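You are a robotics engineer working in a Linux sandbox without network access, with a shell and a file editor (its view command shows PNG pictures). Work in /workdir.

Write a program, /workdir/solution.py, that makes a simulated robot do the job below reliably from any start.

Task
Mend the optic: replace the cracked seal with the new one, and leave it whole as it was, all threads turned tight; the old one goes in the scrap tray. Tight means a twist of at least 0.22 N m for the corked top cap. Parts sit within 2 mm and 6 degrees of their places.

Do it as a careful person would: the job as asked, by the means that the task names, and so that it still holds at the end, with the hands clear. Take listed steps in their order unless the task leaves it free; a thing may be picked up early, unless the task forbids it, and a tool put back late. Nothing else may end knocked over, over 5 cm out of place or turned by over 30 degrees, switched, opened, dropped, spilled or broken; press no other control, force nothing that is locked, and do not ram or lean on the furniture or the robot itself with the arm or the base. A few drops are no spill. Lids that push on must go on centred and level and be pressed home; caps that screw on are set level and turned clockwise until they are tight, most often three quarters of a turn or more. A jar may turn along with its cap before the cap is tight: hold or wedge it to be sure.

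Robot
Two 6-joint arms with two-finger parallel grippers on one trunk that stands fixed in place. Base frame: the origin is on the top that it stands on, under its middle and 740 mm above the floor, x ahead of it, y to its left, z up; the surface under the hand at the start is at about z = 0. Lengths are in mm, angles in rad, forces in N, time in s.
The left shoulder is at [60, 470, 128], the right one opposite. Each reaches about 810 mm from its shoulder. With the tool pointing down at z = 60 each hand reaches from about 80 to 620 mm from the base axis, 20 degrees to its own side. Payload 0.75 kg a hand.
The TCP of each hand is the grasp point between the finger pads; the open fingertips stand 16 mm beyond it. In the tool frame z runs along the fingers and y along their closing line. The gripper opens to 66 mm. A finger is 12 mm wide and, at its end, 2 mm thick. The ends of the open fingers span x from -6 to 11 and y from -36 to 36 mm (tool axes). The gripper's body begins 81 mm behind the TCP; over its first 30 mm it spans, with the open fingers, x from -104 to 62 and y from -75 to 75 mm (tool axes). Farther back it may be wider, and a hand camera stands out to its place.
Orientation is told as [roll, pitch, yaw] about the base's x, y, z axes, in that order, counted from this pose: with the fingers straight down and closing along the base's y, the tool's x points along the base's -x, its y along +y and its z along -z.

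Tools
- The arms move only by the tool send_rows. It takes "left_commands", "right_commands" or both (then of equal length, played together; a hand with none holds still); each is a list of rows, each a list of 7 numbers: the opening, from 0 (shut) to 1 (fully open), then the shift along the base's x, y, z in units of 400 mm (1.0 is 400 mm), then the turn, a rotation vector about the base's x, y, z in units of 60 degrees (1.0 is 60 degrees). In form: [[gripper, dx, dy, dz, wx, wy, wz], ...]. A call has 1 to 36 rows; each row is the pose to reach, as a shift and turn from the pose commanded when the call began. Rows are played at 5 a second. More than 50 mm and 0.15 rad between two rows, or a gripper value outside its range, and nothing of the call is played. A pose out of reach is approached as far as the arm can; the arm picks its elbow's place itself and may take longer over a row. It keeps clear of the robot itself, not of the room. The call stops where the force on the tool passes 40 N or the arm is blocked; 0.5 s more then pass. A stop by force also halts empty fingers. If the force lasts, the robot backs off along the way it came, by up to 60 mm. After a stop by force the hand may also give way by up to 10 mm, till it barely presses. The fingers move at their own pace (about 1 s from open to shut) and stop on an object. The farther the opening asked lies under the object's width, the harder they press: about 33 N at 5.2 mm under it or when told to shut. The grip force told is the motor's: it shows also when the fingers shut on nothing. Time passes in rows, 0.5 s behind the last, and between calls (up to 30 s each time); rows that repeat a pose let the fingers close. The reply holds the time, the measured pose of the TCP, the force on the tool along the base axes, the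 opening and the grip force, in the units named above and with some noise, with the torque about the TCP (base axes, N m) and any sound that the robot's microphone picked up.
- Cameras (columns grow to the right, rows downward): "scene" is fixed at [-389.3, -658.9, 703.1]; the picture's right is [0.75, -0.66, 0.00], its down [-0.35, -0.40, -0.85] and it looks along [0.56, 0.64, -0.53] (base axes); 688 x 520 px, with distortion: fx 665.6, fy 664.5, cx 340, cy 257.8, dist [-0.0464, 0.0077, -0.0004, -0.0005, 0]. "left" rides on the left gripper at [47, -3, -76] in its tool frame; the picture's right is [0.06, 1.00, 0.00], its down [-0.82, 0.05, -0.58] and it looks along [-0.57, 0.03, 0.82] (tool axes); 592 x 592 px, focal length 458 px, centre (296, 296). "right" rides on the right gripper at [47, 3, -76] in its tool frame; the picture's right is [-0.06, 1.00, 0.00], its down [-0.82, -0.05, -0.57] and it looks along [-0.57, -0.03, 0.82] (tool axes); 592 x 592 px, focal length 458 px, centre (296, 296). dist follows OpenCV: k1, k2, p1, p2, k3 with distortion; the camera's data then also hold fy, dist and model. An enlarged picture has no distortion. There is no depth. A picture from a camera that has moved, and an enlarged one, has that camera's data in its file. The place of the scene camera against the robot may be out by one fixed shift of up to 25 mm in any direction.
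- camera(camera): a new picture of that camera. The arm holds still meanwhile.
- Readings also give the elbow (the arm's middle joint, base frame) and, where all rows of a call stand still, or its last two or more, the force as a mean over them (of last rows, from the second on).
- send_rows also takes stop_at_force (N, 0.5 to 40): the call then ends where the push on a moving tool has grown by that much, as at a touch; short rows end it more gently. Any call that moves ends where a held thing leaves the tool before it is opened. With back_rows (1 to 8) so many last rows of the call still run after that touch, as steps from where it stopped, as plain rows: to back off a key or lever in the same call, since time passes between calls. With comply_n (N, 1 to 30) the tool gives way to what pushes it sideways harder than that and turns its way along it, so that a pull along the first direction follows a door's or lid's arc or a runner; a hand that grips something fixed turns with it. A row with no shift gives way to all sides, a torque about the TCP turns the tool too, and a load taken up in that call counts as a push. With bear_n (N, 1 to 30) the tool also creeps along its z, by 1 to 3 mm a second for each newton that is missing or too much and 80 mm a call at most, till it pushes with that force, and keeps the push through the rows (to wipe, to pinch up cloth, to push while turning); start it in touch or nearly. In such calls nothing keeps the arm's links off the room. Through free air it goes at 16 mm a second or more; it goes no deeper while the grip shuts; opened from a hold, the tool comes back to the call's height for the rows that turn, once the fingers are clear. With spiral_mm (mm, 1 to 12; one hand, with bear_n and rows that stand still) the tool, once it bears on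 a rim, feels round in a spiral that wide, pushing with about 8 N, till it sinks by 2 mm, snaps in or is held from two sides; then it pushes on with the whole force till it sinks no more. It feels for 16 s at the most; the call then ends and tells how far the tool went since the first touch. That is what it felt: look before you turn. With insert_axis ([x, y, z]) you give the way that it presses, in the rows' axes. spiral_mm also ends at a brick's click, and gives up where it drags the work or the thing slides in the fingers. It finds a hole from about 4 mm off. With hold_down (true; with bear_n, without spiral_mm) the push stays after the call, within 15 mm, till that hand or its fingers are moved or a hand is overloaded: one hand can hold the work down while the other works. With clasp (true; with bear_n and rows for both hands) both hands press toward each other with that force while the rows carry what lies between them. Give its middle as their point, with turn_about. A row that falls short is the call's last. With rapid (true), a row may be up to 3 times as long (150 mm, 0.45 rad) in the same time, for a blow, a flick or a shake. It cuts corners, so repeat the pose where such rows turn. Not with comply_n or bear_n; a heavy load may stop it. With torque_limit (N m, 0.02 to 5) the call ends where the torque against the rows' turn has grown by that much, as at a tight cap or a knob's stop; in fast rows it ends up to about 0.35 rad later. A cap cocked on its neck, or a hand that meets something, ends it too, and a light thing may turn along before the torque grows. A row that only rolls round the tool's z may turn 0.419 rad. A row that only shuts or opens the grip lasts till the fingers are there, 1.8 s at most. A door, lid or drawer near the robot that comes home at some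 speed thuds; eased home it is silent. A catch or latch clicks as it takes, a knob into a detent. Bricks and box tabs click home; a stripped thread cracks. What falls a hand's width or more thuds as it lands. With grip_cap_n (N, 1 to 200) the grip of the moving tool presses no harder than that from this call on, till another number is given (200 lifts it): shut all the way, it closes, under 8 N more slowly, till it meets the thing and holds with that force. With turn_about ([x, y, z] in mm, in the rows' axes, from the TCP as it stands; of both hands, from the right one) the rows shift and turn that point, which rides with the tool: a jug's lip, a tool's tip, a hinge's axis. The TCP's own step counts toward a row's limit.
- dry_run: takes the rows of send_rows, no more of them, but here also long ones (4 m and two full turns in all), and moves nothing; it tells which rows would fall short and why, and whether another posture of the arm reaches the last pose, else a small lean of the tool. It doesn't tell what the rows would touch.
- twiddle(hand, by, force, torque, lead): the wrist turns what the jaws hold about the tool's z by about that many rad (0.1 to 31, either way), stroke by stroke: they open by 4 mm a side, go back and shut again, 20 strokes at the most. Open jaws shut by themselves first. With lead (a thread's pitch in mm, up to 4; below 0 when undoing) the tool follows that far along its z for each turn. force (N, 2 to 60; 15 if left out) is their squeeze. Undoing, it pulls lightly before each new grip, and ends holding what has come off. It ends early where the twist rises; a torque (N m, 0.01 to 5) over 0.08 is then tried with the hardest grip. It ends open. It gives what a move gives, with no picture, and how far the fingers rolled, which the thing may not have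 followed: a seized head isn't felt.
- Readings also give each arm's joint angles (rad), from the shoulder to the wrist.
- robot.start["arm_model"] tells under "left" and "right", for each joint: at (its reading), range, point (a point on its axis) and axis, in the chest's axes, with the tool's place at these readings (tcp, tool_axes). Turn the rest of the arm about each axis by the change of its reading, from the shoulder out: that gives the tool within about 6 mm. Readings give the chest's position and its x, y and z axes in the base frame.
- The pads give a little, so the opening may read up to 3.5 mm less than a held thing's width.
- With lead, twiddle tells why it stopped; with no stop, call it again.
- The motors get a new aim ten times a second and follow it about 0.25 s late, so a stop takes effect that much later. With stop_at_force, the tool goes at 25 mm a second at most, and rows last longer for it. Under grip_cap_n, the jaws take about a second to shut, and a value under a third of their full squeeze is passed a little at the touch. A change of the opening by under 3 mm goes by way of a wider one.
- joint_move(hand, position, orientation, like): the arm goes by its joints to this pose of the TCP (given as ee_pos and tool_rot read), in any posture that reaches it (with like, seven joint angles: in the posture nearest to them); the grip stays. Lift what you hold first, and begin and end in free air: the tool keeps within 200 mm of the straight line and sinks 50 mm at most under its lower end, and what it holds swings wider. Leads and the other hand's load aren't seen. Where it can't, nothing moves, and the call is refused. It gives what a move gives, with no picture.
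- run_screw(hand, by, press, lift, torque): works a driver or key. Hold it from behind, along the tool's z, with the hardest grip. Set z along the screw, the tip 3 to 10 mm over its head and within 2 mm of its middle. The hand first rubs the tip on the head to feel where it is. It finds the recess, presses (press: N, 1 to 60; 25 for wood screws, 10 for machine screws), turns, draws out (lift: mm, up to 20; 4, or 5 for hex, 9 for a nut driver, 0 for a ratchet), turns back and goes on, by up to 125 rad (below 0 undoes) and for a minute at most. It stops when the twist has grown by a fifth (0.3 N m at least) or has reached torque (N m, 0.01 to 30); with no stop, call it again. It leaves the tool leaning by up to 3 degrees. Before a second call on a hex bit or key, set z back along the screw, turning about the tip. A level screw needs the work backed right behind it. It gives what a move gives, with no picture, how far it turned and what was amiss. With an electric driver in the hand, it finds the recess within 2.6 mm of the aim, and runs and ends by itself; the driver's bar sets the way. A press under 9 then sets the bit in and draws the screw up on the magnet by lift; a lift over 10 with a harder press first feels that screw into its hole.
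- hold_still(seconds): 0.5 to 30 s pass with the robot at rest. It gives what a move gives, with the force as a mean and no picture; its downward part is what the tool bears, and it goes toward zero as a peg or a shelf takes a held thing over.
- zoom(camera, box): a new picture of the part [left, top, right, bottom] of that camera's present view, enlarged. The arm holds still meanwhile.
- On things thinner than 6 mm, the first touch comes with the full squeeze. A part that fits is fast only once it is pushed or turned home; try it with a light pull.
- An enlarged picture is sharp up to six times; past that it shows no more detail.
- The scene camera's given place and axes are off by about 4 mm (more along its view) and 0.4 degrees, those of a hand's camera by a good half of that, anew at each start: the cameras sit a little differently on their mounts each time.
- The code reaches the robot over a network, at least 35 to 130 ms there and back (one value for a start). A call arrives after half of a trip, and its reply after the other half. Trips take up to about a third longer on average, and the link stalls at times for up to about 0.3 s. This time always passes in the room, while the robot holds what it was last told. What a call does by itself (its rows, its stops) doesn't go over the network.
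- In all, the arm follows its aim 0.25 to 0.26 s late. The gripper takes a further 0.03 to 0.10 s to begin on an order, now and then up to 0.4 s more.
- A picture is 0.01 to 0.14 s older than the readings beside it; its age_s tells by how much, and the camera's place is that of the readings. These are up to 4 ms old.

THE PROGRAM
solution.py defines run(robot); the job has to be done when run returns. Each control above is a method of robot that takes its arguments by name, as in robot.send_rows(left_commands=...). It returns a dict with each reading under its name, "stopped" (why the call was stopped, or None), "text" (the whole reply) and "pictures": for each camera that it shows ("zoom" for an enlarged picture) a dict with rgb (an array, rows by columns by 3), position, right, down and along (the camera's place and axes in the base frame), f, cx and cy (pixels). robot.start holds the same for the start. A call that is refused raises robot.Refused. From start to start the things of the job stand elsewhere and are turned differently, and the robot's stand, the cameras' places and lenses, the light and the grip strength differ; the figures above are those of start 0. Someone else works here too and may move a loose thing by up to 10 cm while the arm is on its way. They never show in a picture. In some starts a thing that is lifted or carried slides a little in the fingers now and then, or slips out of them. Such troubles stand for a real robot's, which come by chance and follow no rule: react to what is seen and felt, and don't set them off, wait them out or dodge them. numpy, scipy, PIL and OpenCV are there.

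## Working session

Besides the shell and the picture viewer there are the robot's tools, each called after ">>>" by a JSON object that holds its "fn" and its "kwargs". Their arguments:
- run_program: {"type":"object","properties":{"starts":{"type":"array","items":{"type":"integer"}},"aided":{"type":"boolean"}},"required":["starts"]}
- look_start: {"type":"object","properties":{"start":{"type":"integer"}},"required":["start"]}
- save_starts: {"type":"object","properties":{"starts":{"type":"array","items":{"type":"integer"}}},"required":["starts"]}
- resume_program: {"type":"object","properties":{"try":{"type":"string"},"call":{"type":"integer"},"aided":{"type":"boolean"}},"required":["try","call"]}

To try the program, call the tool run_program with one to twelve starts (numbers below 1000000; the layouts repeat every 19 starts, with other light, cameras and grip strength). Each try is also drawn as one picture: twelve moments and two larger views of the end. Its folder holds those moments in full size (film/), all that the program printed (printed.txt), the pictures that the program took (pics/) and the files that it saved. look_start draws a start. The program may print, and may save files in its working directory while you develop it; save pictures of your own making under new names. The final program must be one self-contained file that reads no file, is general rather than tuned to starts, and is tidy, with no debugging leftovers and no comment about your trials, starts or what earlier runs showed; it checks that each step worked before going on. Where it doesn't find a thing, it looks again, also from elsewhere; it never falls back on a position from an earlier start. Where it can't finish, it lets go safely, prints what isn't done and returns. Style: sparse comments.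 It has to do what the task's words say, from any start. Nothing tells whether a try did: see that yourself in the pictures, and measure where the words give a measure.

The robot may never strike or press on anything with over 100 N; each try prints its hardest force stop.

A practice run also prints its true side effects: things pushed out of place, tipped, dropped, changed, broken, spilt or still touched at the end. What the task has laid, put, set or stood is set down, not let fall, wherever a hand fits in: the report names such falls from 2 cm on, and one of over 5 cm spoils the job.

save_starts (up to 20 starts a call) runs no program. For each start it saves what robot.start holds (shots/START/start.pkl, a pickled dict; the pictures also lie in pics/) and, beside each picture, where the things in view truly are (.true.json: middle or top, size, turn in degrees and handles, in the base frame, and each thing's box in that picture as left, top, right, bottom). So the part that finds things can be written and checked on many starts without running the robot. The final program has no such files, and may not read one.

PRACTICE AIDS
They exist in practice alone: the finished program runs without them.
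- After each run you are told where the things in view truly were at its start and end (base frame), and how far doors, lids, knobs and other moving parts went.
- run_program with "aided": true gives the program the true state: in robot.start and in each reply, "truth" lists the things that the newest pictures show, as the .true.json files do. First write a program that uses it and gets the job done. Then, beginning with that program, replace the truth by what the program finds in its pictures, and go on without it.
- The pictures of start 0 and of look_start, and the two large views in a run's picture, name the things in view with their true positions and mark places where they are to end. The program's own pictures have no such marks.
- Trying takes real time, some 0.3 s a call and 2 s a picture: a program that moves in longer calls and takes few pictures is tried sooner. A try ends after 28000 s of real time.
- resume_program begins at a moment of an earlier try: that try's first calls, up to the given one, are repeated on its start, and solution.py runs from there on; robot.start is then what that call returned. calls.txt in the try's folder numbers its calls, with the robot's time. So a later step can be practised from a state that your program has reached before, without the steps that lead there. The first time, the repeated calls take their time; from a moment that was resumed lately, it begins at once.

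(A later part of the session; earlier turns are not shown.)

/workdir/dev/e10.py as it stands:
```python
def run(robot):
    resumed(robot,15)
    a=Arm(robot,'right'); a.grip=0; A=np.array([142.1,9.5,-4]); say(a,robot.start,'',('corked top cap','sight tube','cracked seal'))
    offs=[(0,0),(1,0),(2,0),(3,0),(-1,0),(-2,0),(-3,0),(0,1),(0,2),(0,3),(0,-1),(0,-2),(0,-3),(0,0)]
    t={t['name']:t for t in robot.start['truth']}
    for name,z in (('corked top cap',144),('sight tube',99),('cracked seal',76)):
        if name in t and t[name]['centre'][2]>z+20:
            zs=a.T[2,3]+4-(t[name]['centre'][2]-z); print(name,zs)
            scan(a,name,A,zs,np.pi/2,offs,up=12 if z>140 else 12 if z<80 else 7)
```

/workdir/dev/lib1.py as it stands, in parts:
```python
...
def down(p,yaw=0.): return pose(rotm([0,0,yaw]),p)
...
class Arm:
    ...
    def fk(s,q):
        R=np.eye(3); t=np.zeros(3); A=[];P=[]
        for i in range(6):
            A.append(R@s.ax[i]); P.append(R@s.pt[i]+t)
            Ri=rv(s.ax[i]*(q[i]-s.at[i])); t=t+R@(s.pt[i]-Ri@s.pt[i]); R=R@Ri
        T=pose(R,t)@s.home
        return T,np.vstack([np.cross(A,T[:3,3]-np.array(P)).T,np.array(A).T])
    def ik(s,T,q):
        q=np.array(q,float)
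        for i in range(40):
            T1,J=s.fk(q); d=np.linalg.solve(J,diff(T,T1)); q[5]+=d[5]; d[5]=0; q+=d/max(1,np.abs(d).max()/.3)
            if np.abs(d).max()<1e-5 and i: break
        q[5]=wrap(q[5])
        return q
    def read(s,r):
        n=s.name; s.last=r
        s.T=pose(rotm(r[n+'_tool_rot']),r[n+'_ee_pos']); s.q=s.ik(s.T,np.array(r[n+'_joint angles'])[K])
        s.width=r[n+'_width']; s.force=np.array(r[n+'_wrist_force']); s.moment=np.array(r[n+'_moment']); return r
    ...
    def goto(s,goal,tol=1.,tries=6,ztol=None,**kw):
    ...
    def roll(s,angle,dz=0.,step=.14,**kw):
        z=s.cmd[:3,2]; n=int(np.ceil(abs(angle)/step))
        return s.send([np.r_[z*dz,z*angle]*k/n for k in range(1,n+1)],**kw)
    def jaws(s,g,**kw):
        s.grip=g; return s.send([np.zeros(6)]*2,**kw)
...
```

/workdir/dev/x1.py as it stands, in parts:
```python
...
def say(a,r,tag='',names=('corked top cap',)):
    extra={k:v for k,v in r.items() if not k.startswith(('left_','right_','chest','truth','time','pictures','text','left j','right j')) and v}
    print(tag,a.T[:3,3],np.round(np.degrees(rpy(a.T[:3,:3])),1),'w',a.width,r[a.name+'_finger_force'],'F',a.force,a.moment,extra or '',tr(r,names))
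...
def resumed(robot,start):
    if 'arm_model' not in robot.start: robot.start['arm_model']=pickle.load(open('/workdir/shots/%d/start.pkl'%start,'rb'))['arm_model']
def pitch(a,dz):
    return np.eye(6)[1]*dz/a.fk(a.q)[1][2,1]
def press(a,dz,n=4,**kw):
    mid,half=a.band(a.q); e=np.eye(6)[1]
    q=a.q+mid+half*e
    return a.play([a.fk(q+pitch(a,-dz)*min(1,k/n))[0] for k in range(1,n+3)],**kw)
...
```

>>> {"fn": "resume_program", "kwargs": {"try": "015_start15", "call": 107, "aided": true}}

```text
start 15: the program ran to its end; ended at 220 s after 0 calls; force stops 0; side effects: leak glass is still touched; picture: runs/016_start15/film.png
truly, at the start (base frame, mm): seal middle [175.0, 134.0, 6.0], turned -33.0 degrees; sight tube middle [140.0, 10.0, 99.0], turned -90.0 degrees; corked top cap middle [140.0, 10.0, 140.0], turned -90.0 degrees; cracked seal middle [140.0, 10.0, 76.0], turned -90.0 degrees; scrap tray top [120.0, 260.0, 4.0], turned -86.0 degrees; scrap tray middle [120.0, 260.0, 14.0], turned -86.0 degrees
truly, at the end (base frame, mm): seal middle [175.0, 134.0, 6.0], turned -33.0 degrees; sight tube middle [140.0, 11.0, 99.0], turned -89.0 degrees; corked top cap middle [149.0, -102.0, 20.0], turned -93.0 degrees; cracked seal middle [140.0, 10.0, 76.0], turned -89.0 degrees; scrap tray top [120.0, 260.0, 4.0], turned -86.0 degrees; scrap tray middle [120.0, 260.0, 14.0], turned -86.0 degrees; leaflet middle [425.0, -113.0, 133.0], turned -109.0 degrees
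 [142.1   9.7 102.6] [-0.1  0.  90.1] w 39.3 12.3 F [2.1 8.4 1.3] [-0.23  0.07  0.02] {'arm_model': {'left': {'at': [0.48258, -0.24225, 0.0, 1.55003, 0.00105, 1.84254, 0.48206], 'range': [[-3.05433, 3.05433], [-1.81514, 1.22173], [0.0, 0.0], [0.03491, 3.10669], [-3.05433, 3.05433], [-1.8326, 2.19911], [-3.05433, 3.05433]], 'point': [[60.0, 470.0, -48.0], [60.0, 470.0, 0.0], [60.0, 470.0, 0.0], [47.5, 476.6, 305.6], [218.5, 386.9, 357.6], [304.0, 342.1, 383.6], [303.2, 342.5, 278.8]], 'axis': [[0.0, 0.0, -1.0], [0.4641, 0.8858, 0.0], [0.0, 0.0, 0.0], [0.4641, 0.8858, 0.0], [-0.8553, 0.4481, -0.2601], [0.4644, 0.8856, -0.001], [0.0082, -0.0031, 1.0]], 'slides': [False, False, False, False, False, False, False], 'tcp': [302.5, 342.8, 183.8], 'tool_axes': [[-1.0, 0.0001, 0.0074], [0.0001, 1.0, 0.0031], [-0.0074, 0.0031, -1.0]]}, 'right': {'at': [0.00122, -0.33598, 0.0, 1.58389, -0.00087, 1.90119, 0.00314], 'range': [[-3.05433, 3.05433], [-1.81514, 1.22173], [0.0, 0.0], [0.03491, 3.10669], [-3.05433, 3.05433], [-1.8326, 2.19911], [-3.05433, 3.05433]], 'point': [[60.0, -470.0, -48.0], [60.0, -470.0, 0.0], [60.0, -470.0, 0.0], [17.3, -470.1, 302.9], [207.0, -469.8, 366.4], [301.8, -469.7, 398.1], [301.0, -469.8, 293.3]], 'axis': [[0.0, 0.0, 1.0], [-0.0012, 1.0, 0.0], [0.0, 0.0, 0.0], [-0.0012, 1.0, 0.0], [0.9483, 0.0011, 0.3173], [-0.0009, 1.0, -0.0009], [-0.0076, -0.0009, -1.0]], 'slides': [False, False, False, False, False, False, False], 'tcp': [300.4, -469.9, 198.3], 'tool_axes': [[-1.0, 0.003, 0.0068], [0.003, 1.0, -0.0009], [-0.0068, -0.0009, -1.0]]}}} sig[140.  11.  99.] y-89 t0 cor[ 149. -102.   20.] y-93 t0 cra[140.  10.  76.] y-89 t0
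```

```bash
cd /workdir; grep -n zoom runs/015_start15/calls.txt | tr '\n' ';'; sed -i "s/'left j','right j'))/'left j','right j','arm_model'))/" dev/x1.py; cat dev/vis0.py dev/lib1.py dev/x1.py dev/e10.py > solution.py
```

```text
8:8 14.8 s zoom;86:86 193.7 s zoom;102:102 214.8 s zoom;111:111 226.3 s zoom;129:129 249.4 s zoom;137:137 258.2 s zoom;140:140 260.6 s zoom;144:144 265.3 s zoom;162:162 290.7 s zoom;168:168 304.6 s zoom;169:169 304.7 s zoom;172:172 306.5 s zoom;
```

>>> {"fn": "resume_program", "kwargs": {"try": "015_start15", "call": 86, "aided": true}}

```text
start 15: the program ran to its end; ended at 294 s after 65 calls; force stops 0; side effects: leak cap is still touched; picture: runs/017_start15/film.png
truly, at the start (base frame, mm): seal middle [175.0, 134.0, 6.0], turned -33.0 degrees; sight tube middle [140.0, 10.0, 99.0], turned -90.0 degrees; corked top cap middle [140.0, 10.0, 140.0], turned -90.0 degrees; cracked seal middle [140.0, 10.0, 76.0], turned -90.0 degrees; scrap tray top [120.0, 260.0, 4.0], turned -86.0 degrees; scrap tray middle [120.0, 260.0, 14.0], turned -86.0 degrees
truly, at the end (base frame, mm): seal middle [175.0, 134.0, 6.0], turned -33.0 degrees; sight tube middle [140.0, 10.0, 99.0], turned -90.0 degrees; corked top cap middle [140.0, 9.0, 160.0], turned -93.0 degrees; cracked seal middle [140.0, 10.0, 76.0], turned -90.0 degrees; scrap tray top [120.0, 260.0, 4.0], turned -86.0 degrees; scrap tray middle [120.0, 260.0, 14.0], turned -86.0 degrees; leaflet middle [425.0, -113.0, 133.0], turned -109.0 degrees
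 cor[140.   8. 180.] y-93 t2 cra[140.  10.  76.] y-90 t0
corked top cap 143.2
try [-0.33 -0.08 -0.42] cor[140.   8. 155.] y-93 t3 ->  [142.2   9.9 139.1] [ 0.1 -0.1 89.9] w 41.4 22.2 F [ -1.9 -12.1   3.3] [ 0.2  -0.17 -0.01]  cor[140.  10. 144.] y-93 t0
try [ 1.27 -0.08  0.1 ] cor[141.   9. 156.] y-93 t1 ->  [142.1   9.9 138.9] [ 0.3  0.1 90. ] w 41.3 22.1 F [-1.1 -8.3  7. ] [ 0.18 -0.05  0.01]  cor[140.  10. 144.] y-93 t0
try [ 1.87 -0.38 -0.21] cor[142.   9. 156.] y-93 t1 ->  [142.    9.9 138.9] [-0.1  0.2 90.2] w 41.3 22.1 F [-0.8 -4.9  6.6] [ 0.1   0.11 -0.02]  cor[140.  10. 144.] y-92 t0
try [3.37 0.22 0.19] cor[143.   9. 156.] y-92 t2 ->  [145.4   9.6 146.4] [-0.3 -0.9 90.2] w 41.3 22.3 F [-1.3 -7.5 12.1] [-0.29  0.16  0.03]  cor[143.  10. 151.] y-92 t1
try [-1.03 -0.28  1.6 ] cor[139.   9. 158.] y-93 t1 ->  [142.    9.9 139. ] [-0.1  0.2 90. ] w 41.3 22.4 F [-0.9  0.2  9.4] [-0.15  0.08 -0.01]  cor[140.  10. 144.] y-93 t0
try [-1.93 -0.38 -1.59] cor[138.   9. 154.] y-93 t1 ->  [142.2   9.9 138.9] [-0.2 -0.2 89.7] w 41.3 22.5 F [-1.  -8.5  3.1] [ 0.3  -0.15  0.01]  cor[140.  10. 144.] y-93 t0
try [-2.63  0.42 -0.59] cor[137.  10. 156.] y-93 t2 ->  [139.2  10.1 146.3] [-0.1 -1.2 90. ] w 41.3 22.3 F [-0.7 -4.9 14.3] [-0.31  0.   -0.03]  cor[137.  10. 151.] y-93 t1
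try [-0.23  0.92  0.68] cor[140.  10. 157.] y-93 t1 ->  [142.2  10.  138.6] [ 0.2  0.1 89.9] w 41.3 22.0 F [-0.6 -5.4  7.9] [ 0.03 -0.07  0.03]  cor[140.  10. 144.] y-93 t0
try [-0.13  2.02  0.83] cor[140.  11. 157.] y-93 t2 ->  [142.   10.1 138.8] [ 0.2  0.  89.9] w 41.3 22.2 F [-1.5 -9.  10.6] [ 0.02 -0.07  0.02]  cor[140.  10. 144.] y-93 t0
try [ 0.27  3.32 -0.17] cor[140.  12. 156.] y-93 t1 ->  [142.6  12.8 146.2] [ 0.  -0.8 90.1] w 41.3 22.0 F [ -1.9 -10.9  10.8] [0.1  0.04 0.01]  cor[140.  13. 151.] y-93 t1
try [-0.43 -0.78 -0.93] cor[140.   8. 155.] y-93 t1 ->  [142.3   9.9 138.6] [ 0.  -0.5 90. ] w 41.3 22.5 F [-0.3 -2.5  9.8] [-0.01  0.04  0.03]  cor[140.  10. 144.] y-93 t0
try [-0.43 -2.28 -0.44] cor[139.   7. 156.] y-93 t1 ->  [141.7   7.2 145.9] [-0.1 -1.  90.1] w 41.3 22.2 F [-0.2 -7.7 13. ] [-0.18  0.08  0.03]  cor[140.   7. 151.] y-93 t1
try [-0.23 -3.18 -1.61] cor[140.   6. 155.] y-93 t1 ->  [141.7   6.4 146.2] [-0.2 -0.7 90.1] w 41.3 22.4 F [ -2.4 -12.6  10.9] [0.18 0.02 0.  ]  cor[140.   6. 151.] y-93 t0
try [ 0.07  0.42 -0.4 ] cor[140.   9. 156.] y-93 t1 ->  [142.1  10.  138.4] [ 0.2 -0.1 90. ] w 41.3 21.2 F [-1.1 -5.4  7.7] [ 0.19 -0.09  0.05]  cor[140.  10. 144.] y-93 t0
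```

>>> {"fn": "resume_program", "kwargs": {"try": "015_start15", "call": 111, "aided": true}}

```text
start 15: the program ran to its end; ended at 324 s after 64 calls; force stops 0; side effects: leak glass is still touched; picture: runs/018_start15/film.png
truly, at the start (base frame, mm): seal middle [175.0, 134.0, 6.0], turned -33.0 degrees; sight tube middle [140.0, 10.0, 99.0], turned -90.0 degrees; corked top cap middle [140.0, 10.0, 140.0], turned -90.0 degrees; cracked seal middle [140.0, 10.0, 76.0], turned -90.0 degrees; scrap tray top [120.0, 260.0, 4.0], turned -86.0 degrees; scrap tray middle [120.0, 260.0, 14.0], turned -86.0 degrees
truly, at the end (base frame, mm): seal middle [175.0, 134.0, 6.0], turned -33.0 degrees; sight tube middle [140.0, 11.0, 109.0], turned -89.0 degrees; corked top cap middle [149.0, -102.0, 20.0], turned -93.0 degrees; cracked seal middle [140.0, 10.0, 76.0], turned -89.0 degrees; scrap tray top [120.0, 260.0, 4.0], turned -86.0 degrees; scrap tray middle [120.0, 260.0, 14.0], turned -86.0 degrees; leaflet middle [425.0, -113.0, 133.0], turned -109.0 degrees
149. -102.   20.] y-93 t0 cra[140.  10.  76.] y-89 t0
sight tube 106.19999999999999
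try [-0.35  0.18  2.31] sig[140.  11. 108.] y-89 t1 ->  [141.8  10.  102.5] [ 0.2  0.  90. ] w 39.3 13.1 F [ -2.1 -14.    5.5] [ 0.21 -0.02  0.  ]  sig[140.  11.  99.] y-89 t0
try [0.95 0.18 2.32] sig[141.  11. 108.] y-89 t1 ->  [142.3  10.5 102.1] [ 0.1  0.  89.8] w 39.3 12.6 F [ -1.6 -10.1   6.9] [ 0.29 -0.07  0.  ]  sig[140.  11.  99.] y-89 t0
try [ 2.24  0.09 -1.37] sig[142.  11. 105.] y-90 t1 ->  [144.8   9.7 104.5] [-0.3 -0.7 89.8] w 39.3 12.9 F [-1.  -3.2  8.1] [-0.14  0.15  0.02]  sig[143.  11. 102.] y-90 t1
try [ 3.04 -0.22  0.6 ] sig[143.  11. 107.] y-89 t1 ->  [145.2   9.6 104.2] [-0.1 -0.1 90.2] w 39.3 12.4 F [-1.2 -9.9  7.6] [0.24 0.12 0.01]  sig[143.  11. 102.] y-89 t2
try [-1.05  0.08 -1.07] sig[139.  11. 106.] y-90 t2 ->  [140.4  10.5 103.1] [ 0.3 -0.7 89.7] w 39.4 12.9 F [-1.6 -7.7  6.9] [-0.03 -0.06 -0.02]  sig[138.  12. 102.] y-89 t2
try [-1.45  0.08  2.02] sig[138.  11. 110.] y-89 t3 ->  [141.4   9.3 100.6] [ 0.   0.3 89.8] w 39.4 13.2 F [-0.3 -5.6  5. ] [-0.01  0.03 -0.02]  sig[139.  10.  99.] y-89 t1
try [-3.15  0.08 -1.49] sig[137.  11. 106.] y-89 t1 ->  [139.3   9.9 103.2] [ 0.3 -0.5 89.8] w 39.6 12.8 F [-1.6 -9.6  7. ] [ 0.02 -0.06  0.  ]  sig[137.  11. 102.] y-89 t0
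try [0.25 0.88 1.21] sig[140.  12. 109.] y-89 t1 ->  [142.2  10.7 100.1] [-0.1  0.7 90.1] w 39.6 12.6 F [ -0.8 -10.1   5.5] [0.2  0.07 0.05]  sig[140.  11.  99.] y-89 t0
try [ 0.05  1.58 -0.01] sig[140.  12. 108.] y-89 t1 ->  [142.1  11.  101.3] [-0.1 -0.1 90.1] w 39.6 12.6 F [-0.6 -2.   4.9] [-0.26 -0.01 -0.03]  sig[140.  12. 100.] y-89 t1
try [-0.55  3.09  0.9 ] sig[139.  14. 109.] y-89 t1 ->  [141.8  13.7 101.9] [ 0.1 -0.3 89.9] w 39.6 12.8 F [0.4 2.8 7.1] [-0.3   0.02 -0.01]  sig[139.  15. 101.] y-89 t4
try [-0.15 -1.51  0.38] sig[140.  10. 109.] y-89 t4 ->  [141.9   8.5  99.7] [-0.4 -0.3 89.9] w 39.6 12.3 F [ -1.9 -10.3   3.4] [0.26 0.08 0.  ]  sig[140.   9.  99.] y-89 t0
try [-0.15 -1.92  2.22] sig[140.   9. 111.] y-89 t1 ->  [142.1   8.3  99.7] [ 0.2  0.3 90.4] w 39.6 12.4 F [-1.  -6.9  4.6] [ 0.19 -0.09 -0.02]  sig[140.   9.  99.] y-89 t0
try [ 0.25 -2.92  0.33] sig[140.   8. 109.] y-89 t1 ->  [142.4   6.8 101. ] [-0.1  0.  90.1] w 39.6 12.4 F [-0.8 -7.8  6.3] [-0.02  0.05 -0.01]  sig[140.   7. 101.] y-89 t5
try [-0.25 -0.52 -0.81] sig[140.   9. 108.] y-89 t5 ->  [141.7   9.6  99.5] [ 0.3  1.1 90. ] w 39.6 12.4 F [-1.3 -7.3  4.7] [-0.06 -0.04 -0.03]  sig[139.  10.  99.] y-89 t1
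```

>>> {"fn": "resume_program", "kwargs": {"try": "015_start15", "call": 144, "aided": true}}

```text
start 15: the program ran to its end; ended at 366 s after 64 calls; force stops 0; side effects: leak old seal is still touched; picture: runs/019_start15/film.png
truly, at the start (base frame, mm): seal middle [175.0, 134.0, 6.0], turned -33.0 degrees; sight tube middle [140.0, 10.0, 99.0], turned -90.0 degrees; corked top cap middle [140.0, 10.0, 140.0], turned -90.0 degrees; cracked seal middle [140.0, 10.0, 76.0], turned -90.0 degrees; scrap tray top [120.0, 260.0, 4.0], turned -86.0 degrees; scrap tray middle [120.0, 260.0, 14.0], turned -86.0 degrees
truly, at the end (base frame, mm): seal middle [175.0, 134.0, 6.0], turned -33.0 degrees; sight tube middle [78.0, -138.0, 21.0], turned -90.0 degrees; corked top cap middle [149.0, -102.0, 20.0], turned -93.0 degrees; cracked seal middle [140.0, 12.0, 94.0], turned -88.0 degrees; scrap tray top [120.0, 260.0, 4.0], turned -86.0 degrees; scrap tray middle [120.0, 260.0, 14.0], turned -86.0 degrees; leaflet middle [425.0, -113.0, 133.0], turned -109.0 degrees
149. -102.   20.] y-93 t0 cra[140.  10. 150.] y-88 t1
cracked seal 89.6
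try [0.05 0.51 1.87] cra[140.  13.  90.] y-88 t1 ->  [142.2  10.   91.3] [-0.3 -0.8 89.9] w 40.2 15.8 F [ 0.8 -6.8  8.6] [ 0.06  0.02 -0.03]  cra[140.  12.  81.] y-88 t0
try [0.95 0.02 2.43] cra[141.  13.  90.] y-88 t1 ->  [143.    9.5  90.4] [ 0.  -0.3 89.9] w 40.2 15.7 F [ -2.6 -10.5  10.1] [ 0.05 -0.03  0.05]  cra[141.  12.  80.] y-88 t1
try [ 1.55 -0.08  0.41] cra[142.  12.  88.] y-88 t1 ->  [143.    9.   89.5] [ 0.3  0.  90.2] w 40.2 15.4 F [ -2.9 -11.6   9. ] [ 0.04  0.03 -0.01]  cra[141.  11.  79.] y-88 t1
try [ 2.74 -0.38  0.68] cra[143.  12.  88.] y-88 t1 ->  [144.9  10.3  93.2] [ 0.1 -0.9 89.9] w 40.2 15.3 F [ -1.8 -10.2  12.5] [-0.34  0.16  0.04]  cra[143.  12.  83.] y-88 t0
try [-0.75 -0.08 -0.32] cra[139.  12.  87.] y-88 t0 ->  [142.1   9.8  90.7] [ 0.  -0.2 89.7] w 40.2 15.8 F [ -1.7 -11.5  10.7] [0.02 0.03 0.02]  cra[140.  12.  81.] y-88 t1
try [-1.75  0.32  0.95] cra[138.  13.  89.] y-88 t1 ->  [140.8  11.4  93. ] [-0.4 -1.3 89.9] w 40.3 15.9 F [-0.8 -3.8 14.9] [-0.44  0.05  0.  ]  cra[139.  14.  83.] y-88 t1
try [-2.85  0.22  2.18] cra[137.  13.  90.] y-88 t1 ->  [139.5  10.8  93.2] [-0.2 -1.  89.8] w 40.2 15.2 F [-2.4 -9.5 13.9] [-0.35 -0.06 -0.09]  cra[137.  13.  83.] y-88 t2
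try [0.15 1.32 1.52] cra[140.  14.  89.] y-88 t2 ->  [142.2  10.6  91.3] [-0.3 -0.4 90.1] w 40.3 15.5 F [ 0.5 -4.5 14.1] [-0.3   0.09 -0.02]  cra[140.  13.  81.] y-88 t3
try [-0.15  1.52 -1.19] cra[140.  14.  87.] y-88 t2 ->  [142.2  11.9  92.7] [-0.2 -0.9 89.9] w 40.3 15.9 F [-0.1 -5.  13.9] [-0.43  0.11 -0.02]  cra[140.  14.  83.] y-88 t3
try [0.05 2.42 1.81] cra[140.  15.  90.] y-88 t3 ->  [142.4  12.1  91.2] [ 0.  -0.4 89.8] w 40.3 15.5 F [ -2.6 -11.2  17.1] [-0.29  0.09 -0.02]  cra[140.  14.  81.] y-88 t8
try [-0.05 -0.98 -1.88] cra[140.  11.  86.] y-88 t8 ->  [142.    8.5  85.8] [-0.1 -0.2 90.2] w 40.3 15.8 F [ -0.7 -12.5   9. ] [ 0.3  -0.07 -0.02]  cra[140.  10.  77.] y-88 t3
try [ 0.35 -1.58 -1.04] cra[141.  11.  87.] y-88 t2 ->  [142.5   8.8  85.8] [-0.5 -0.5 90. ] w 40.2 15.1 F [ -2.2 -10.4   6.8] [ 0.27 -0.11 -0.06]  cra[140.  10.  76.] y-88 t0
try [ 0.05 -3.18  2.28] cra[140.   9.  90.] y-88 t1 ->  [142.2   8.2  85.9] [ 0.1  0.  90.1] w 40.2 15.4 F [-1.5 -4.8  8.5] [ 0.11 -0.12 -0.03]  cra[140.   9.  76.] y-88 t1
try [-0.15  0.51  0.28] cra[140.  12.  88.] y-88 t1 ->  [142.2   9.2  85.9] [-0.2  0.2 89.7] w 40.3 15.7 F [-0.1 -6.7  9.9] [-0.2  -0.11 -0.01]  cra[140.  11.  76.] y-88 t1
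```

```bash
cd /workdir
cat > dev/e11.py <<'EOF'
def run(robot):
    resumed(robot,15)
    a=Arm(robot,'right'); a.grip=0; A=np.array([142.1,9.5,-4]); Y=np.pi/2
    q=a.ik(down(A+[0,.5,143.2],Y),a.q); a.goto(a.fk(q+pitch(a,12))[0],.6,ztol=2.5,step=8)
    r=press(a,a.T[2,3]+4-143.2+3); say(a,r,'set')
    for i in range(10):
        r=a.roll(np.pi,.6,step=.12,torque_limit=.3); say(a,r,'roll')
        if r['stopped']: break
        a.jaws(1); a.goto(down(A+[0,.3,141-.65*i],Y),.8,ztol=3); a.jaws(0,grip_cap_n=20)
    print(r['text'][:1500])
    r=a.read(robot.hold_still(seconds=1)); say(a,r,'hold')
    for cap in (12,20,33,200):
        a.jaws(1); a.goto(down(A+[0,.3,137],Y),.8,ztol=3); a.jaws(0,grip_cap_n=cap)
        for k in range(8):
            r=a.roll(.02*(1+k//2)); say(a,r,'cap%d'%cap)
    print(r['text'][:1500])
    a.jaws(1); a.goto(down(A+[0,.3,200],Y),3)
EOF
cat dev/vis0.py dev/lib1.py dev/x1.py dev/e11.py > solution.py
```

```text
(no output)
```

>>> {"fn": "resume_program", "kwargs": {"try": "015_start15", "call": 86, "aided": true}}

```text
start 15: the program ran to its end; ended at 363 s after 87 calls; force stops 0; side effects: none; picture: runs/020_start15/film.png
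truly, at the start (base frame, mm): seal middle [175.0, 134.0, 6.0], turned -33.0 degrees; sight tube middle [140.0, 10.0, 99.0], turned -90.0 degrees; corked top cap middle [140.0, 10.0, 140.0], turned -90.0 degrees; cracked seal middle [140.0, 10.0, 76.0], turned -90.0 degrees; scrap tray top [120.0, 260.0, 4.0], turned -86.0 degrees; scrap tray middle [120.0, 260.0, 14.0], turned -86.0 degrees
truly, at the end (base frame, mm): seal middle [175.0, 134.0, 6.0], turned -33.0 degrees; sight tube middle [140.0, 10.0, 99.0], turned -90.0 degrees; corked top cap middle [140.0, 10.0, 140.0], turned -119.0 degrees; cracked seal middle [140.0, 10.0, 75.0], turned -90.0 degrees; scrap tray top [120.0, 260.0, 4.0], turned -86.0 degrees; scrap tray middle [120.0, 260.0, 14.0], turned -86.0 degrees; leaflet middle [425.0, -113.0, 133.0], turned -109.0 degrees
0.08  0.01  0.49]  cor[140.  10. 140.] y-109 t0
cap33 [142.1   9.3 135.2] [ 0.  -0.3 88.2] w 41.9 32.9 F [1.7 5.4 2.6] [-0.15 -0.04  0.68]  cor[140.  10. 140.] y-111 t0
cap33 [142.1   9.3 135.2] [ 0.  -0.3 86.1] w 41.9 32.9 F [2.1 3.6 3.3] [0.02 0.   0.75]  cor[140.  10. 140.] y-113 t0
cap33 [142.1   9.2 135.2] [-0.1 -0.3 82.2] w 41.9 32.5 F [1.7 3.  1.3] [ 0.08 -0.05  0.63]  cor[140.  10. 140.] y-113 t0
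cap33 [142.1   9.2 135.1] [-0.1 -0.3 78.6] w 41.5 32.4 F [1.4 2.6 0.6] [ 0.08 -0.11  0.52]  cor[140.  10. 140.] y-113 t0
cap33 [141.9   8.5 135.2] [-0.1  0.  74.5] w 41.2 30.5 F [ 0.2 -0.5  1.8] [ 0.17 -0.11  0.68]  cor[140.  10. 140.] y-113 t0
cap33 [141.7   8.5 135.2] [-0.1  0.  70.6] w 41.2 30.4 F [ 1.  -2.3  0.3] [0.14 0.02 0.85]  cor[140.  10. 140.] y-115 t0
cap200 [142.3  10.1 135.9] [ 0.  -0.3 90.1] w 41.5 32.8 F [2.2 3.9 1.3] [-0.13 -0.05  0.25]  cor[140.  10. 140.] y-115 t0
cap200 [142.3  10.1 135.9] [ 0.  -0.3 90. ] w 41.5 32.6 F [2.2 3.9 0.5] [-0.09  0.08  0.51]  cor[140.  10. 140.] y-115 t0
cap200 [142.3  10.1 135.9] [-0.  -0.3 89.1] w 41.5 32.8 F [2.1 6.  3.3] [-0.13  0.11  0.93]  cor[140.  10. 140.] y-116 t0
cap200 [142.4  10.1 135.9] [-0.1 -0.3 87.2] w 41.5 32.7 F [2.6 4.5 3.1] [0.   0.07 0.99]  cor[140.  10. 140.] y-118 t0
cap200 [142.4   9.7 135.9] [-0.3 -0.2 83.9] w 41.5 33.0 F [1.4 0.9 4.2] [0.26 0.01 1.03]  cor[140.  10. 140.] y-119 t0
cap200 [142.1   8.3 135.6] [-0.3  0.1 80. ] w 41.6 33.2 F [ 0.4 -4.4  0.7] [ 0.19 -0.37  0.88]  cor[140.  10. 140.] y-119 t0
cap200 [141.6   6.9 135.4] [-0.3  0.5 74.9] w 41.5 32.9 F [-0.3 -4.6  5.2] [ 0.12 -0.13  0.66]  cor[140.  10. 140.] y-119 t0
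cap200 [141.3   6.1 135.5] [-0.2  0.6 70.9] w 41.0 31.2 F [1.5 0.6 7. ] [-0.18  0.14  0.89]  cor[140.  10. 140.] y-119 t0
time: 359.7
left_ee_pos: [138.9, 221.4, 116.8]
left_tool_rot: [-0.003, -0.793, -1.569]
left_wrist_force: [-0.6, -0.4, -0.1]
left_moment: [-0.01, 0.0, 0.02]
left_width: 66.0
left_finger_force: 0.0
left_joint angles: [0.929, -0.627, 0.0, 2.717, 0.918, 0.569, -1.319]
left_elbow: [-16.3, 572.9, 407.7]
right_ee_pos: [141.3, 6.1, 135.5]
right_tool_rot: [-0.004, 0.01, 1.238]
right_wrist_force: [1.5, 0.6, 7.0]
right_moment: [-0.18, 0.14, 0.89]
right_width: 41.0
right_finger_force: 31.2
right_joint angles: [1.403, 0.461, 0.0, 1.227, -0.002, 1.464, 0.166]
right_elbow: [91.0, -283.6, 371.3]
right joints allow a turn about the tool's z of: [2.793, -3.142]
chest position: [0.0, 0.1, 128.2]
chest axes: [[1.0, 0.0, 0.0], [0.0, 1.0, 0.0], [0.0, 0.0, 1.0]]
```

```bash
cd /workdir; cut -c1-250 runs/020_start15/printed.txt | head -75 | grep -v '^left\|^chest'
```

```text
set [142.2  10.3 138.9] [ 0.3  0.1 89.9] w 41.3 22.7 F [-2.9 -9.1  5.8] [ 0.26 -0.17  0.02]  cor[140.  10. 144.] y-93 t0
roll [142.4   9.1 137.4] [ -0.5  -1.2 -89.5] w 41.3 21.9 F [ -2.4 -15.3   0.4] [ 0.32 -0.24  0.05]  cor[140.  10. 143.] y88 t0
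roll [142.5   9.4 135.6] [  0.   -0.6 -89.2] w 41.1 18.8 F [-2.6 -8.7 -4.3] [ 0.38 -0.4   0.05]  cor[140.  10. 142.] y-91 t0
roll [142.3   9.  137.9] [  0.3  -0.5 -89.2] w 41.6 19.4 F [ -1.3 -11.5  -0.3] [ 0.21 -0.49  0.06]  cor[140.  10. 142.] y90 t0
roll [142.3   9.  134.8] [ -0.1  -0.2 -89.2] w 41.2 19.7 F [-2.5 -6.9  0.7] [ 0.02 -0.44  0.03]  cor[140.  10. 141.] y-90 t0
roll [142.1   8.8 134.2] [  0.   -0.2 -89.3] w 41.1 19.0 F [0.4 4.7 2.4] [-0.17 -0.4   0.08]  cor[140.  10. 141.] y91 t0
roll [142.2   9.9 133.4] [  0.1   0.1 -89. ] w 41.1 18.8 F [-2.1 -3.7  0.1] [ 0.14 -0.52  0.15]  cor[140.  10. 140.] y-88 t0
roll [142.4  10.4 133.8] [ 0.1 -0.3 74.7] w 41.1 19.5 F [0.2 5.7 2.1] [-0.36 -0.15 -0.37] {'stopped': 'stopped in row 3 (right hand): the torque grew by the amount asked; the commanded pose is now the measured one', 'stopped in row 3 (right hand)': '
time: 305.0
right_ee_pos: [142.4, 10.4, 133.8]
right_tool_rot: [0.002, -0.005, 1.304]
right_wrist_force: [0.2, 5.7, 2.1]
right_moment: [-0.36, -0.15, -0.37]
right_width: 41.1
right_finger_force: 19.5
right_joint angles: [1.4, 0.468, 0.0, 1.222, 0.002, 1.447, 0.096]
right_elbow: [91.9, -284.5, 368.0]
right joints allow a turn about the tool's z of: [2.967, -3.142]
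stopped in row 3 (right hand): the torque grew by the amount asked; the commanded pose is now the measured one
hold [142.4  10.4 133.8] [ 0.2 -0.3 75. ] w 41.1 18.9 F [-0.1  4.9  2.4] [-0.3  -0.18 -0.31]  cor[140.  10. 140.] y-103 t0
cap12 [142.4   9.6 133.5] [-0.1 -0.3 90.8] w 42.6 9.9 F [ 1.1  1.9 -0.7] [ 0.1  -0.09  0.17]  cor[140.  10. 140.] y-103 t0
cap12 [142.4   9.6 133.5] [-0.1 -0.3 89.8] w 42.6 9.8 F [-0.6  0.5  0.7] [ 0.14 -0.09  0.26]  cor[140.  10. 140.] y-103 t0
cap12 [142.4   9.6 133.5] [-0.1 -0.3 87.4] w 42.6 9.9 F [0.3 3.1 0.6] [-0.06  0.    0.22]  cor[140.  10. 140.] y-103 t0
cap12 [142.4   9.5 133.5] [ 0.  -0.3 84.5] w 41.9 9.4 F [0.8 2.9 0. ] [ 0.08 -0.14  0.08]  cor[140.  10. 140.] y-103 t0
cap12 [141.9   9.  133.7] [ 0.  -0.1 81.4] w 41.5 9.8 F [1.9 5.8 4.5] [-0.23 -0.07  0.19]  cor[140.  10. 140.] y-104 t0
cap12 [141.9   8.7 133.7] [ 0.   0.  78.6] w 41.5 9.5 F [-1.3 -6.1 -0.1] [ 0.18 -0.11  0.26]  cor[140.  10. 140.] y-104 t0
cap12 [141.9   9.3 133.7] [ 0.  -0.2 74.2] w 41.5 9.9 F [ 1.9 -0.3 -0.3] [-0.17  0.13  0.3 ]  cor[140.  10. 140.] y-104 t0
cap12 [142.1   9.3 133.8] [ 0.  -0.2 69.8] w 41.6 10.0 F [-0.8 -6.8  0.7] [ 0.26 -0.16  0.33]  cor[140.  10. 140.] y-104 t0
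cap20 [142.4   9.4 130.8] [ 0.3  0.7 90.1] w 42.0 18.9 F [2.2 5.  1.7] [-0.27  0.06  0.24]  cor[140.  10. 140.] y-104 t0
cap20 [142.3   9.6 130.8] [ 0.3  0.6 89.4] w 42.0 18.9 F [1.6 6.7 0.9] [-0.25  0.    0.36]  cor[140.  10. 140.] y-104 t0
cap20 [142.3   9.6 130.8] [ 0.3  0.6 87. ] w 42.1 18.4 F [ 1.6  1.8 -0.6] [ 0.07 -0.04  0.31]  cor[140.  10. 140.] y-104 t0
cap20 [142.2   9.4 130.8] [ 0.2  0.7 84. ] w 41.9 17.3 F [-0.2 -5.3 -0.1] [ 0.25 -0.17  0.11]  cor[140.  10. 140.] y-104 t0
cap20 [142.1   9.3 130.7] [ 0.1  0.7 81.4] w 41.1 18.3 F [0.4 5.7 4. ] [-0.24 -0.13  0.31]  cor[140.  10. 140.] y-104 t0
cap20 [142.    9.2 130.7] [ 0.1  0.7 78.2] w 40.7 17.5 F [1.9 3.8 1.9] [-0.1  -0.02  0.34]  cor[140.  10. 140.] y-104 t0
cap20 [142.    9.3 130.7] [ 0.   0.7 73.9] w 40.6 19.4 F [2.2 4.4 0. ] [-0.16  0.02  0.47]  cor[140.  10. 140.] y-106 t0
cap20 [142.    9.3 130.7] [-0.1  0.7 69.8] w 40.6 19.7 F [ 0.3 -5.1 -0.5] [ 0.26 -0.2   0.54]  cor[140.  10. 140.] y-109 t0
cap33 [142.1   9.3 135.2] [ 0.1 -0.3 90. ] w 41.9 32.6 F [0.4 3.7 1.1] [-0.14 -0.05  0.24]  cor[140.  10. 140.] y-109 t0
cap33 [142.1   9.3 135.2] [ 0.  -0.3 89.9] w 41.9 32.5 F [2.3 3.5 0.3] [-0.08  0.01  0.49]  cor[140.  10. 140.] y-109 t0
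cap33 [142.1   9.3 135.2] [ 0.  -0.3 88.2] w 41.9 32.9 F [1.7 5.4 2.6] [-0.15 -0.04  0.68]  cor[140.  10. 140.] y-111 t0
cap33 [142.1   9.3 135.2] [ 0.  -0.3 86.1] w 41.9 32.9 F [2.1 3.6 3.3] [0.02 0.   0.75]  cor[140.  10. 140.] y-113 t0
cap33 [142.1   9.2 135.2] [-0.1 -0.3 82.2] w 41.9 32.5 F [1.7 3.  1.3] [ 0.08 -0.05  0.63]  cor[140.  10. 140.] y-113 t0
cap33 [142.1   9.2 135.1] [-0.1 -0.3 78.6] w 41.5 32.4 F [1.4 2.6 0.6] [ 0.08 -0.11  0.52]  cor[140.  10. 140.] y-113 t0
cap33 [141.9   8.5 135.2] [-0.1  0.  74.5] w 41.2 30.5 F [ 0.2 -0.5  1.8] [ 0.17 -0.11  0.68]  cor[140.  10. 140.] y-113 t0
cap33 [141.7   8.5 135.2] [-0.1  0.  70.6] w 41.2 30.4 F [ 1.  -2.3  0.3] [0.14 0.02 0.85]  cor[140.  10. 140.] y-115 t0
cap200 [142.3  10.1 135.9] [ 0.  -0.3 90.1] w 41.5 32.8 F [2.2 3.9 1.3] [-0.13 -0.05  0.25]  cor[140.  10. 140.] y-115 t0
cap200 [142.3  10.1 135.9] [ 0.  -0.3 90. ] w 41.5 32.6 F [2.2 3.9 0.5] [-0.09  0.08  0.51]  cor[140.  10. 140.] y-115 t0
cap200 [142.3  10.1 135.9] [-0.  -0.3 89.1] w 41.5 32.8 F [2.1 6.  3.3] [-0.13  0.11  0.93]  cor[140.  10. 140.] y-116 t0
cap200 [142.4  10.1 135.9] [-0.1 -0.3 87.2] w 41.5 32.7 F [2.6 4.5 3.1] [0.   0.07 0.99]  cor[140.  10. 140.] y-118 t0
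cap200 [142.4   9.7 135.9] [-0.3 -0.2 83.9] w 41.5 33.0 F [1.4 0.9 4.2] [0.26 0.01 1.03]  cor[140.  10. 140.] y-119 t0
cap200 [142.1   8.3 135.6] [-0.3  0.1 80. ] w 41.6 33.2 F [ 0.4 -4.4  0.7] [ 0.19 -0.37  0.88]  cor[140.  10. 140.] y-119 t0
cap200 [141.6   6.9 135.4] [-0.3  0.5 74.9] w 41.5 32.9 F [-0.3 -4.6  5.2] [ 0.12 -0.13  0.66]  cor[140.  10. 140.] y-119 t0
cap200 [141.3   6.1 135.5] [-0.2  0.6 70.9] w 41.0 31.2 F [1.5 0.6 7. ] [-0.18  0.14  0.89]  cor[140.  10. 140.] y-119 t0
time: 359.7
right_ee_pos: [141.3, 6.1, 135.5]
right_tool_rot: [-0.004, 0.01, 1.238]
right_wrist_force: [1.5, 0.6, 7.0]
right_moment: [-0.18, 0.14, 0.89]
```

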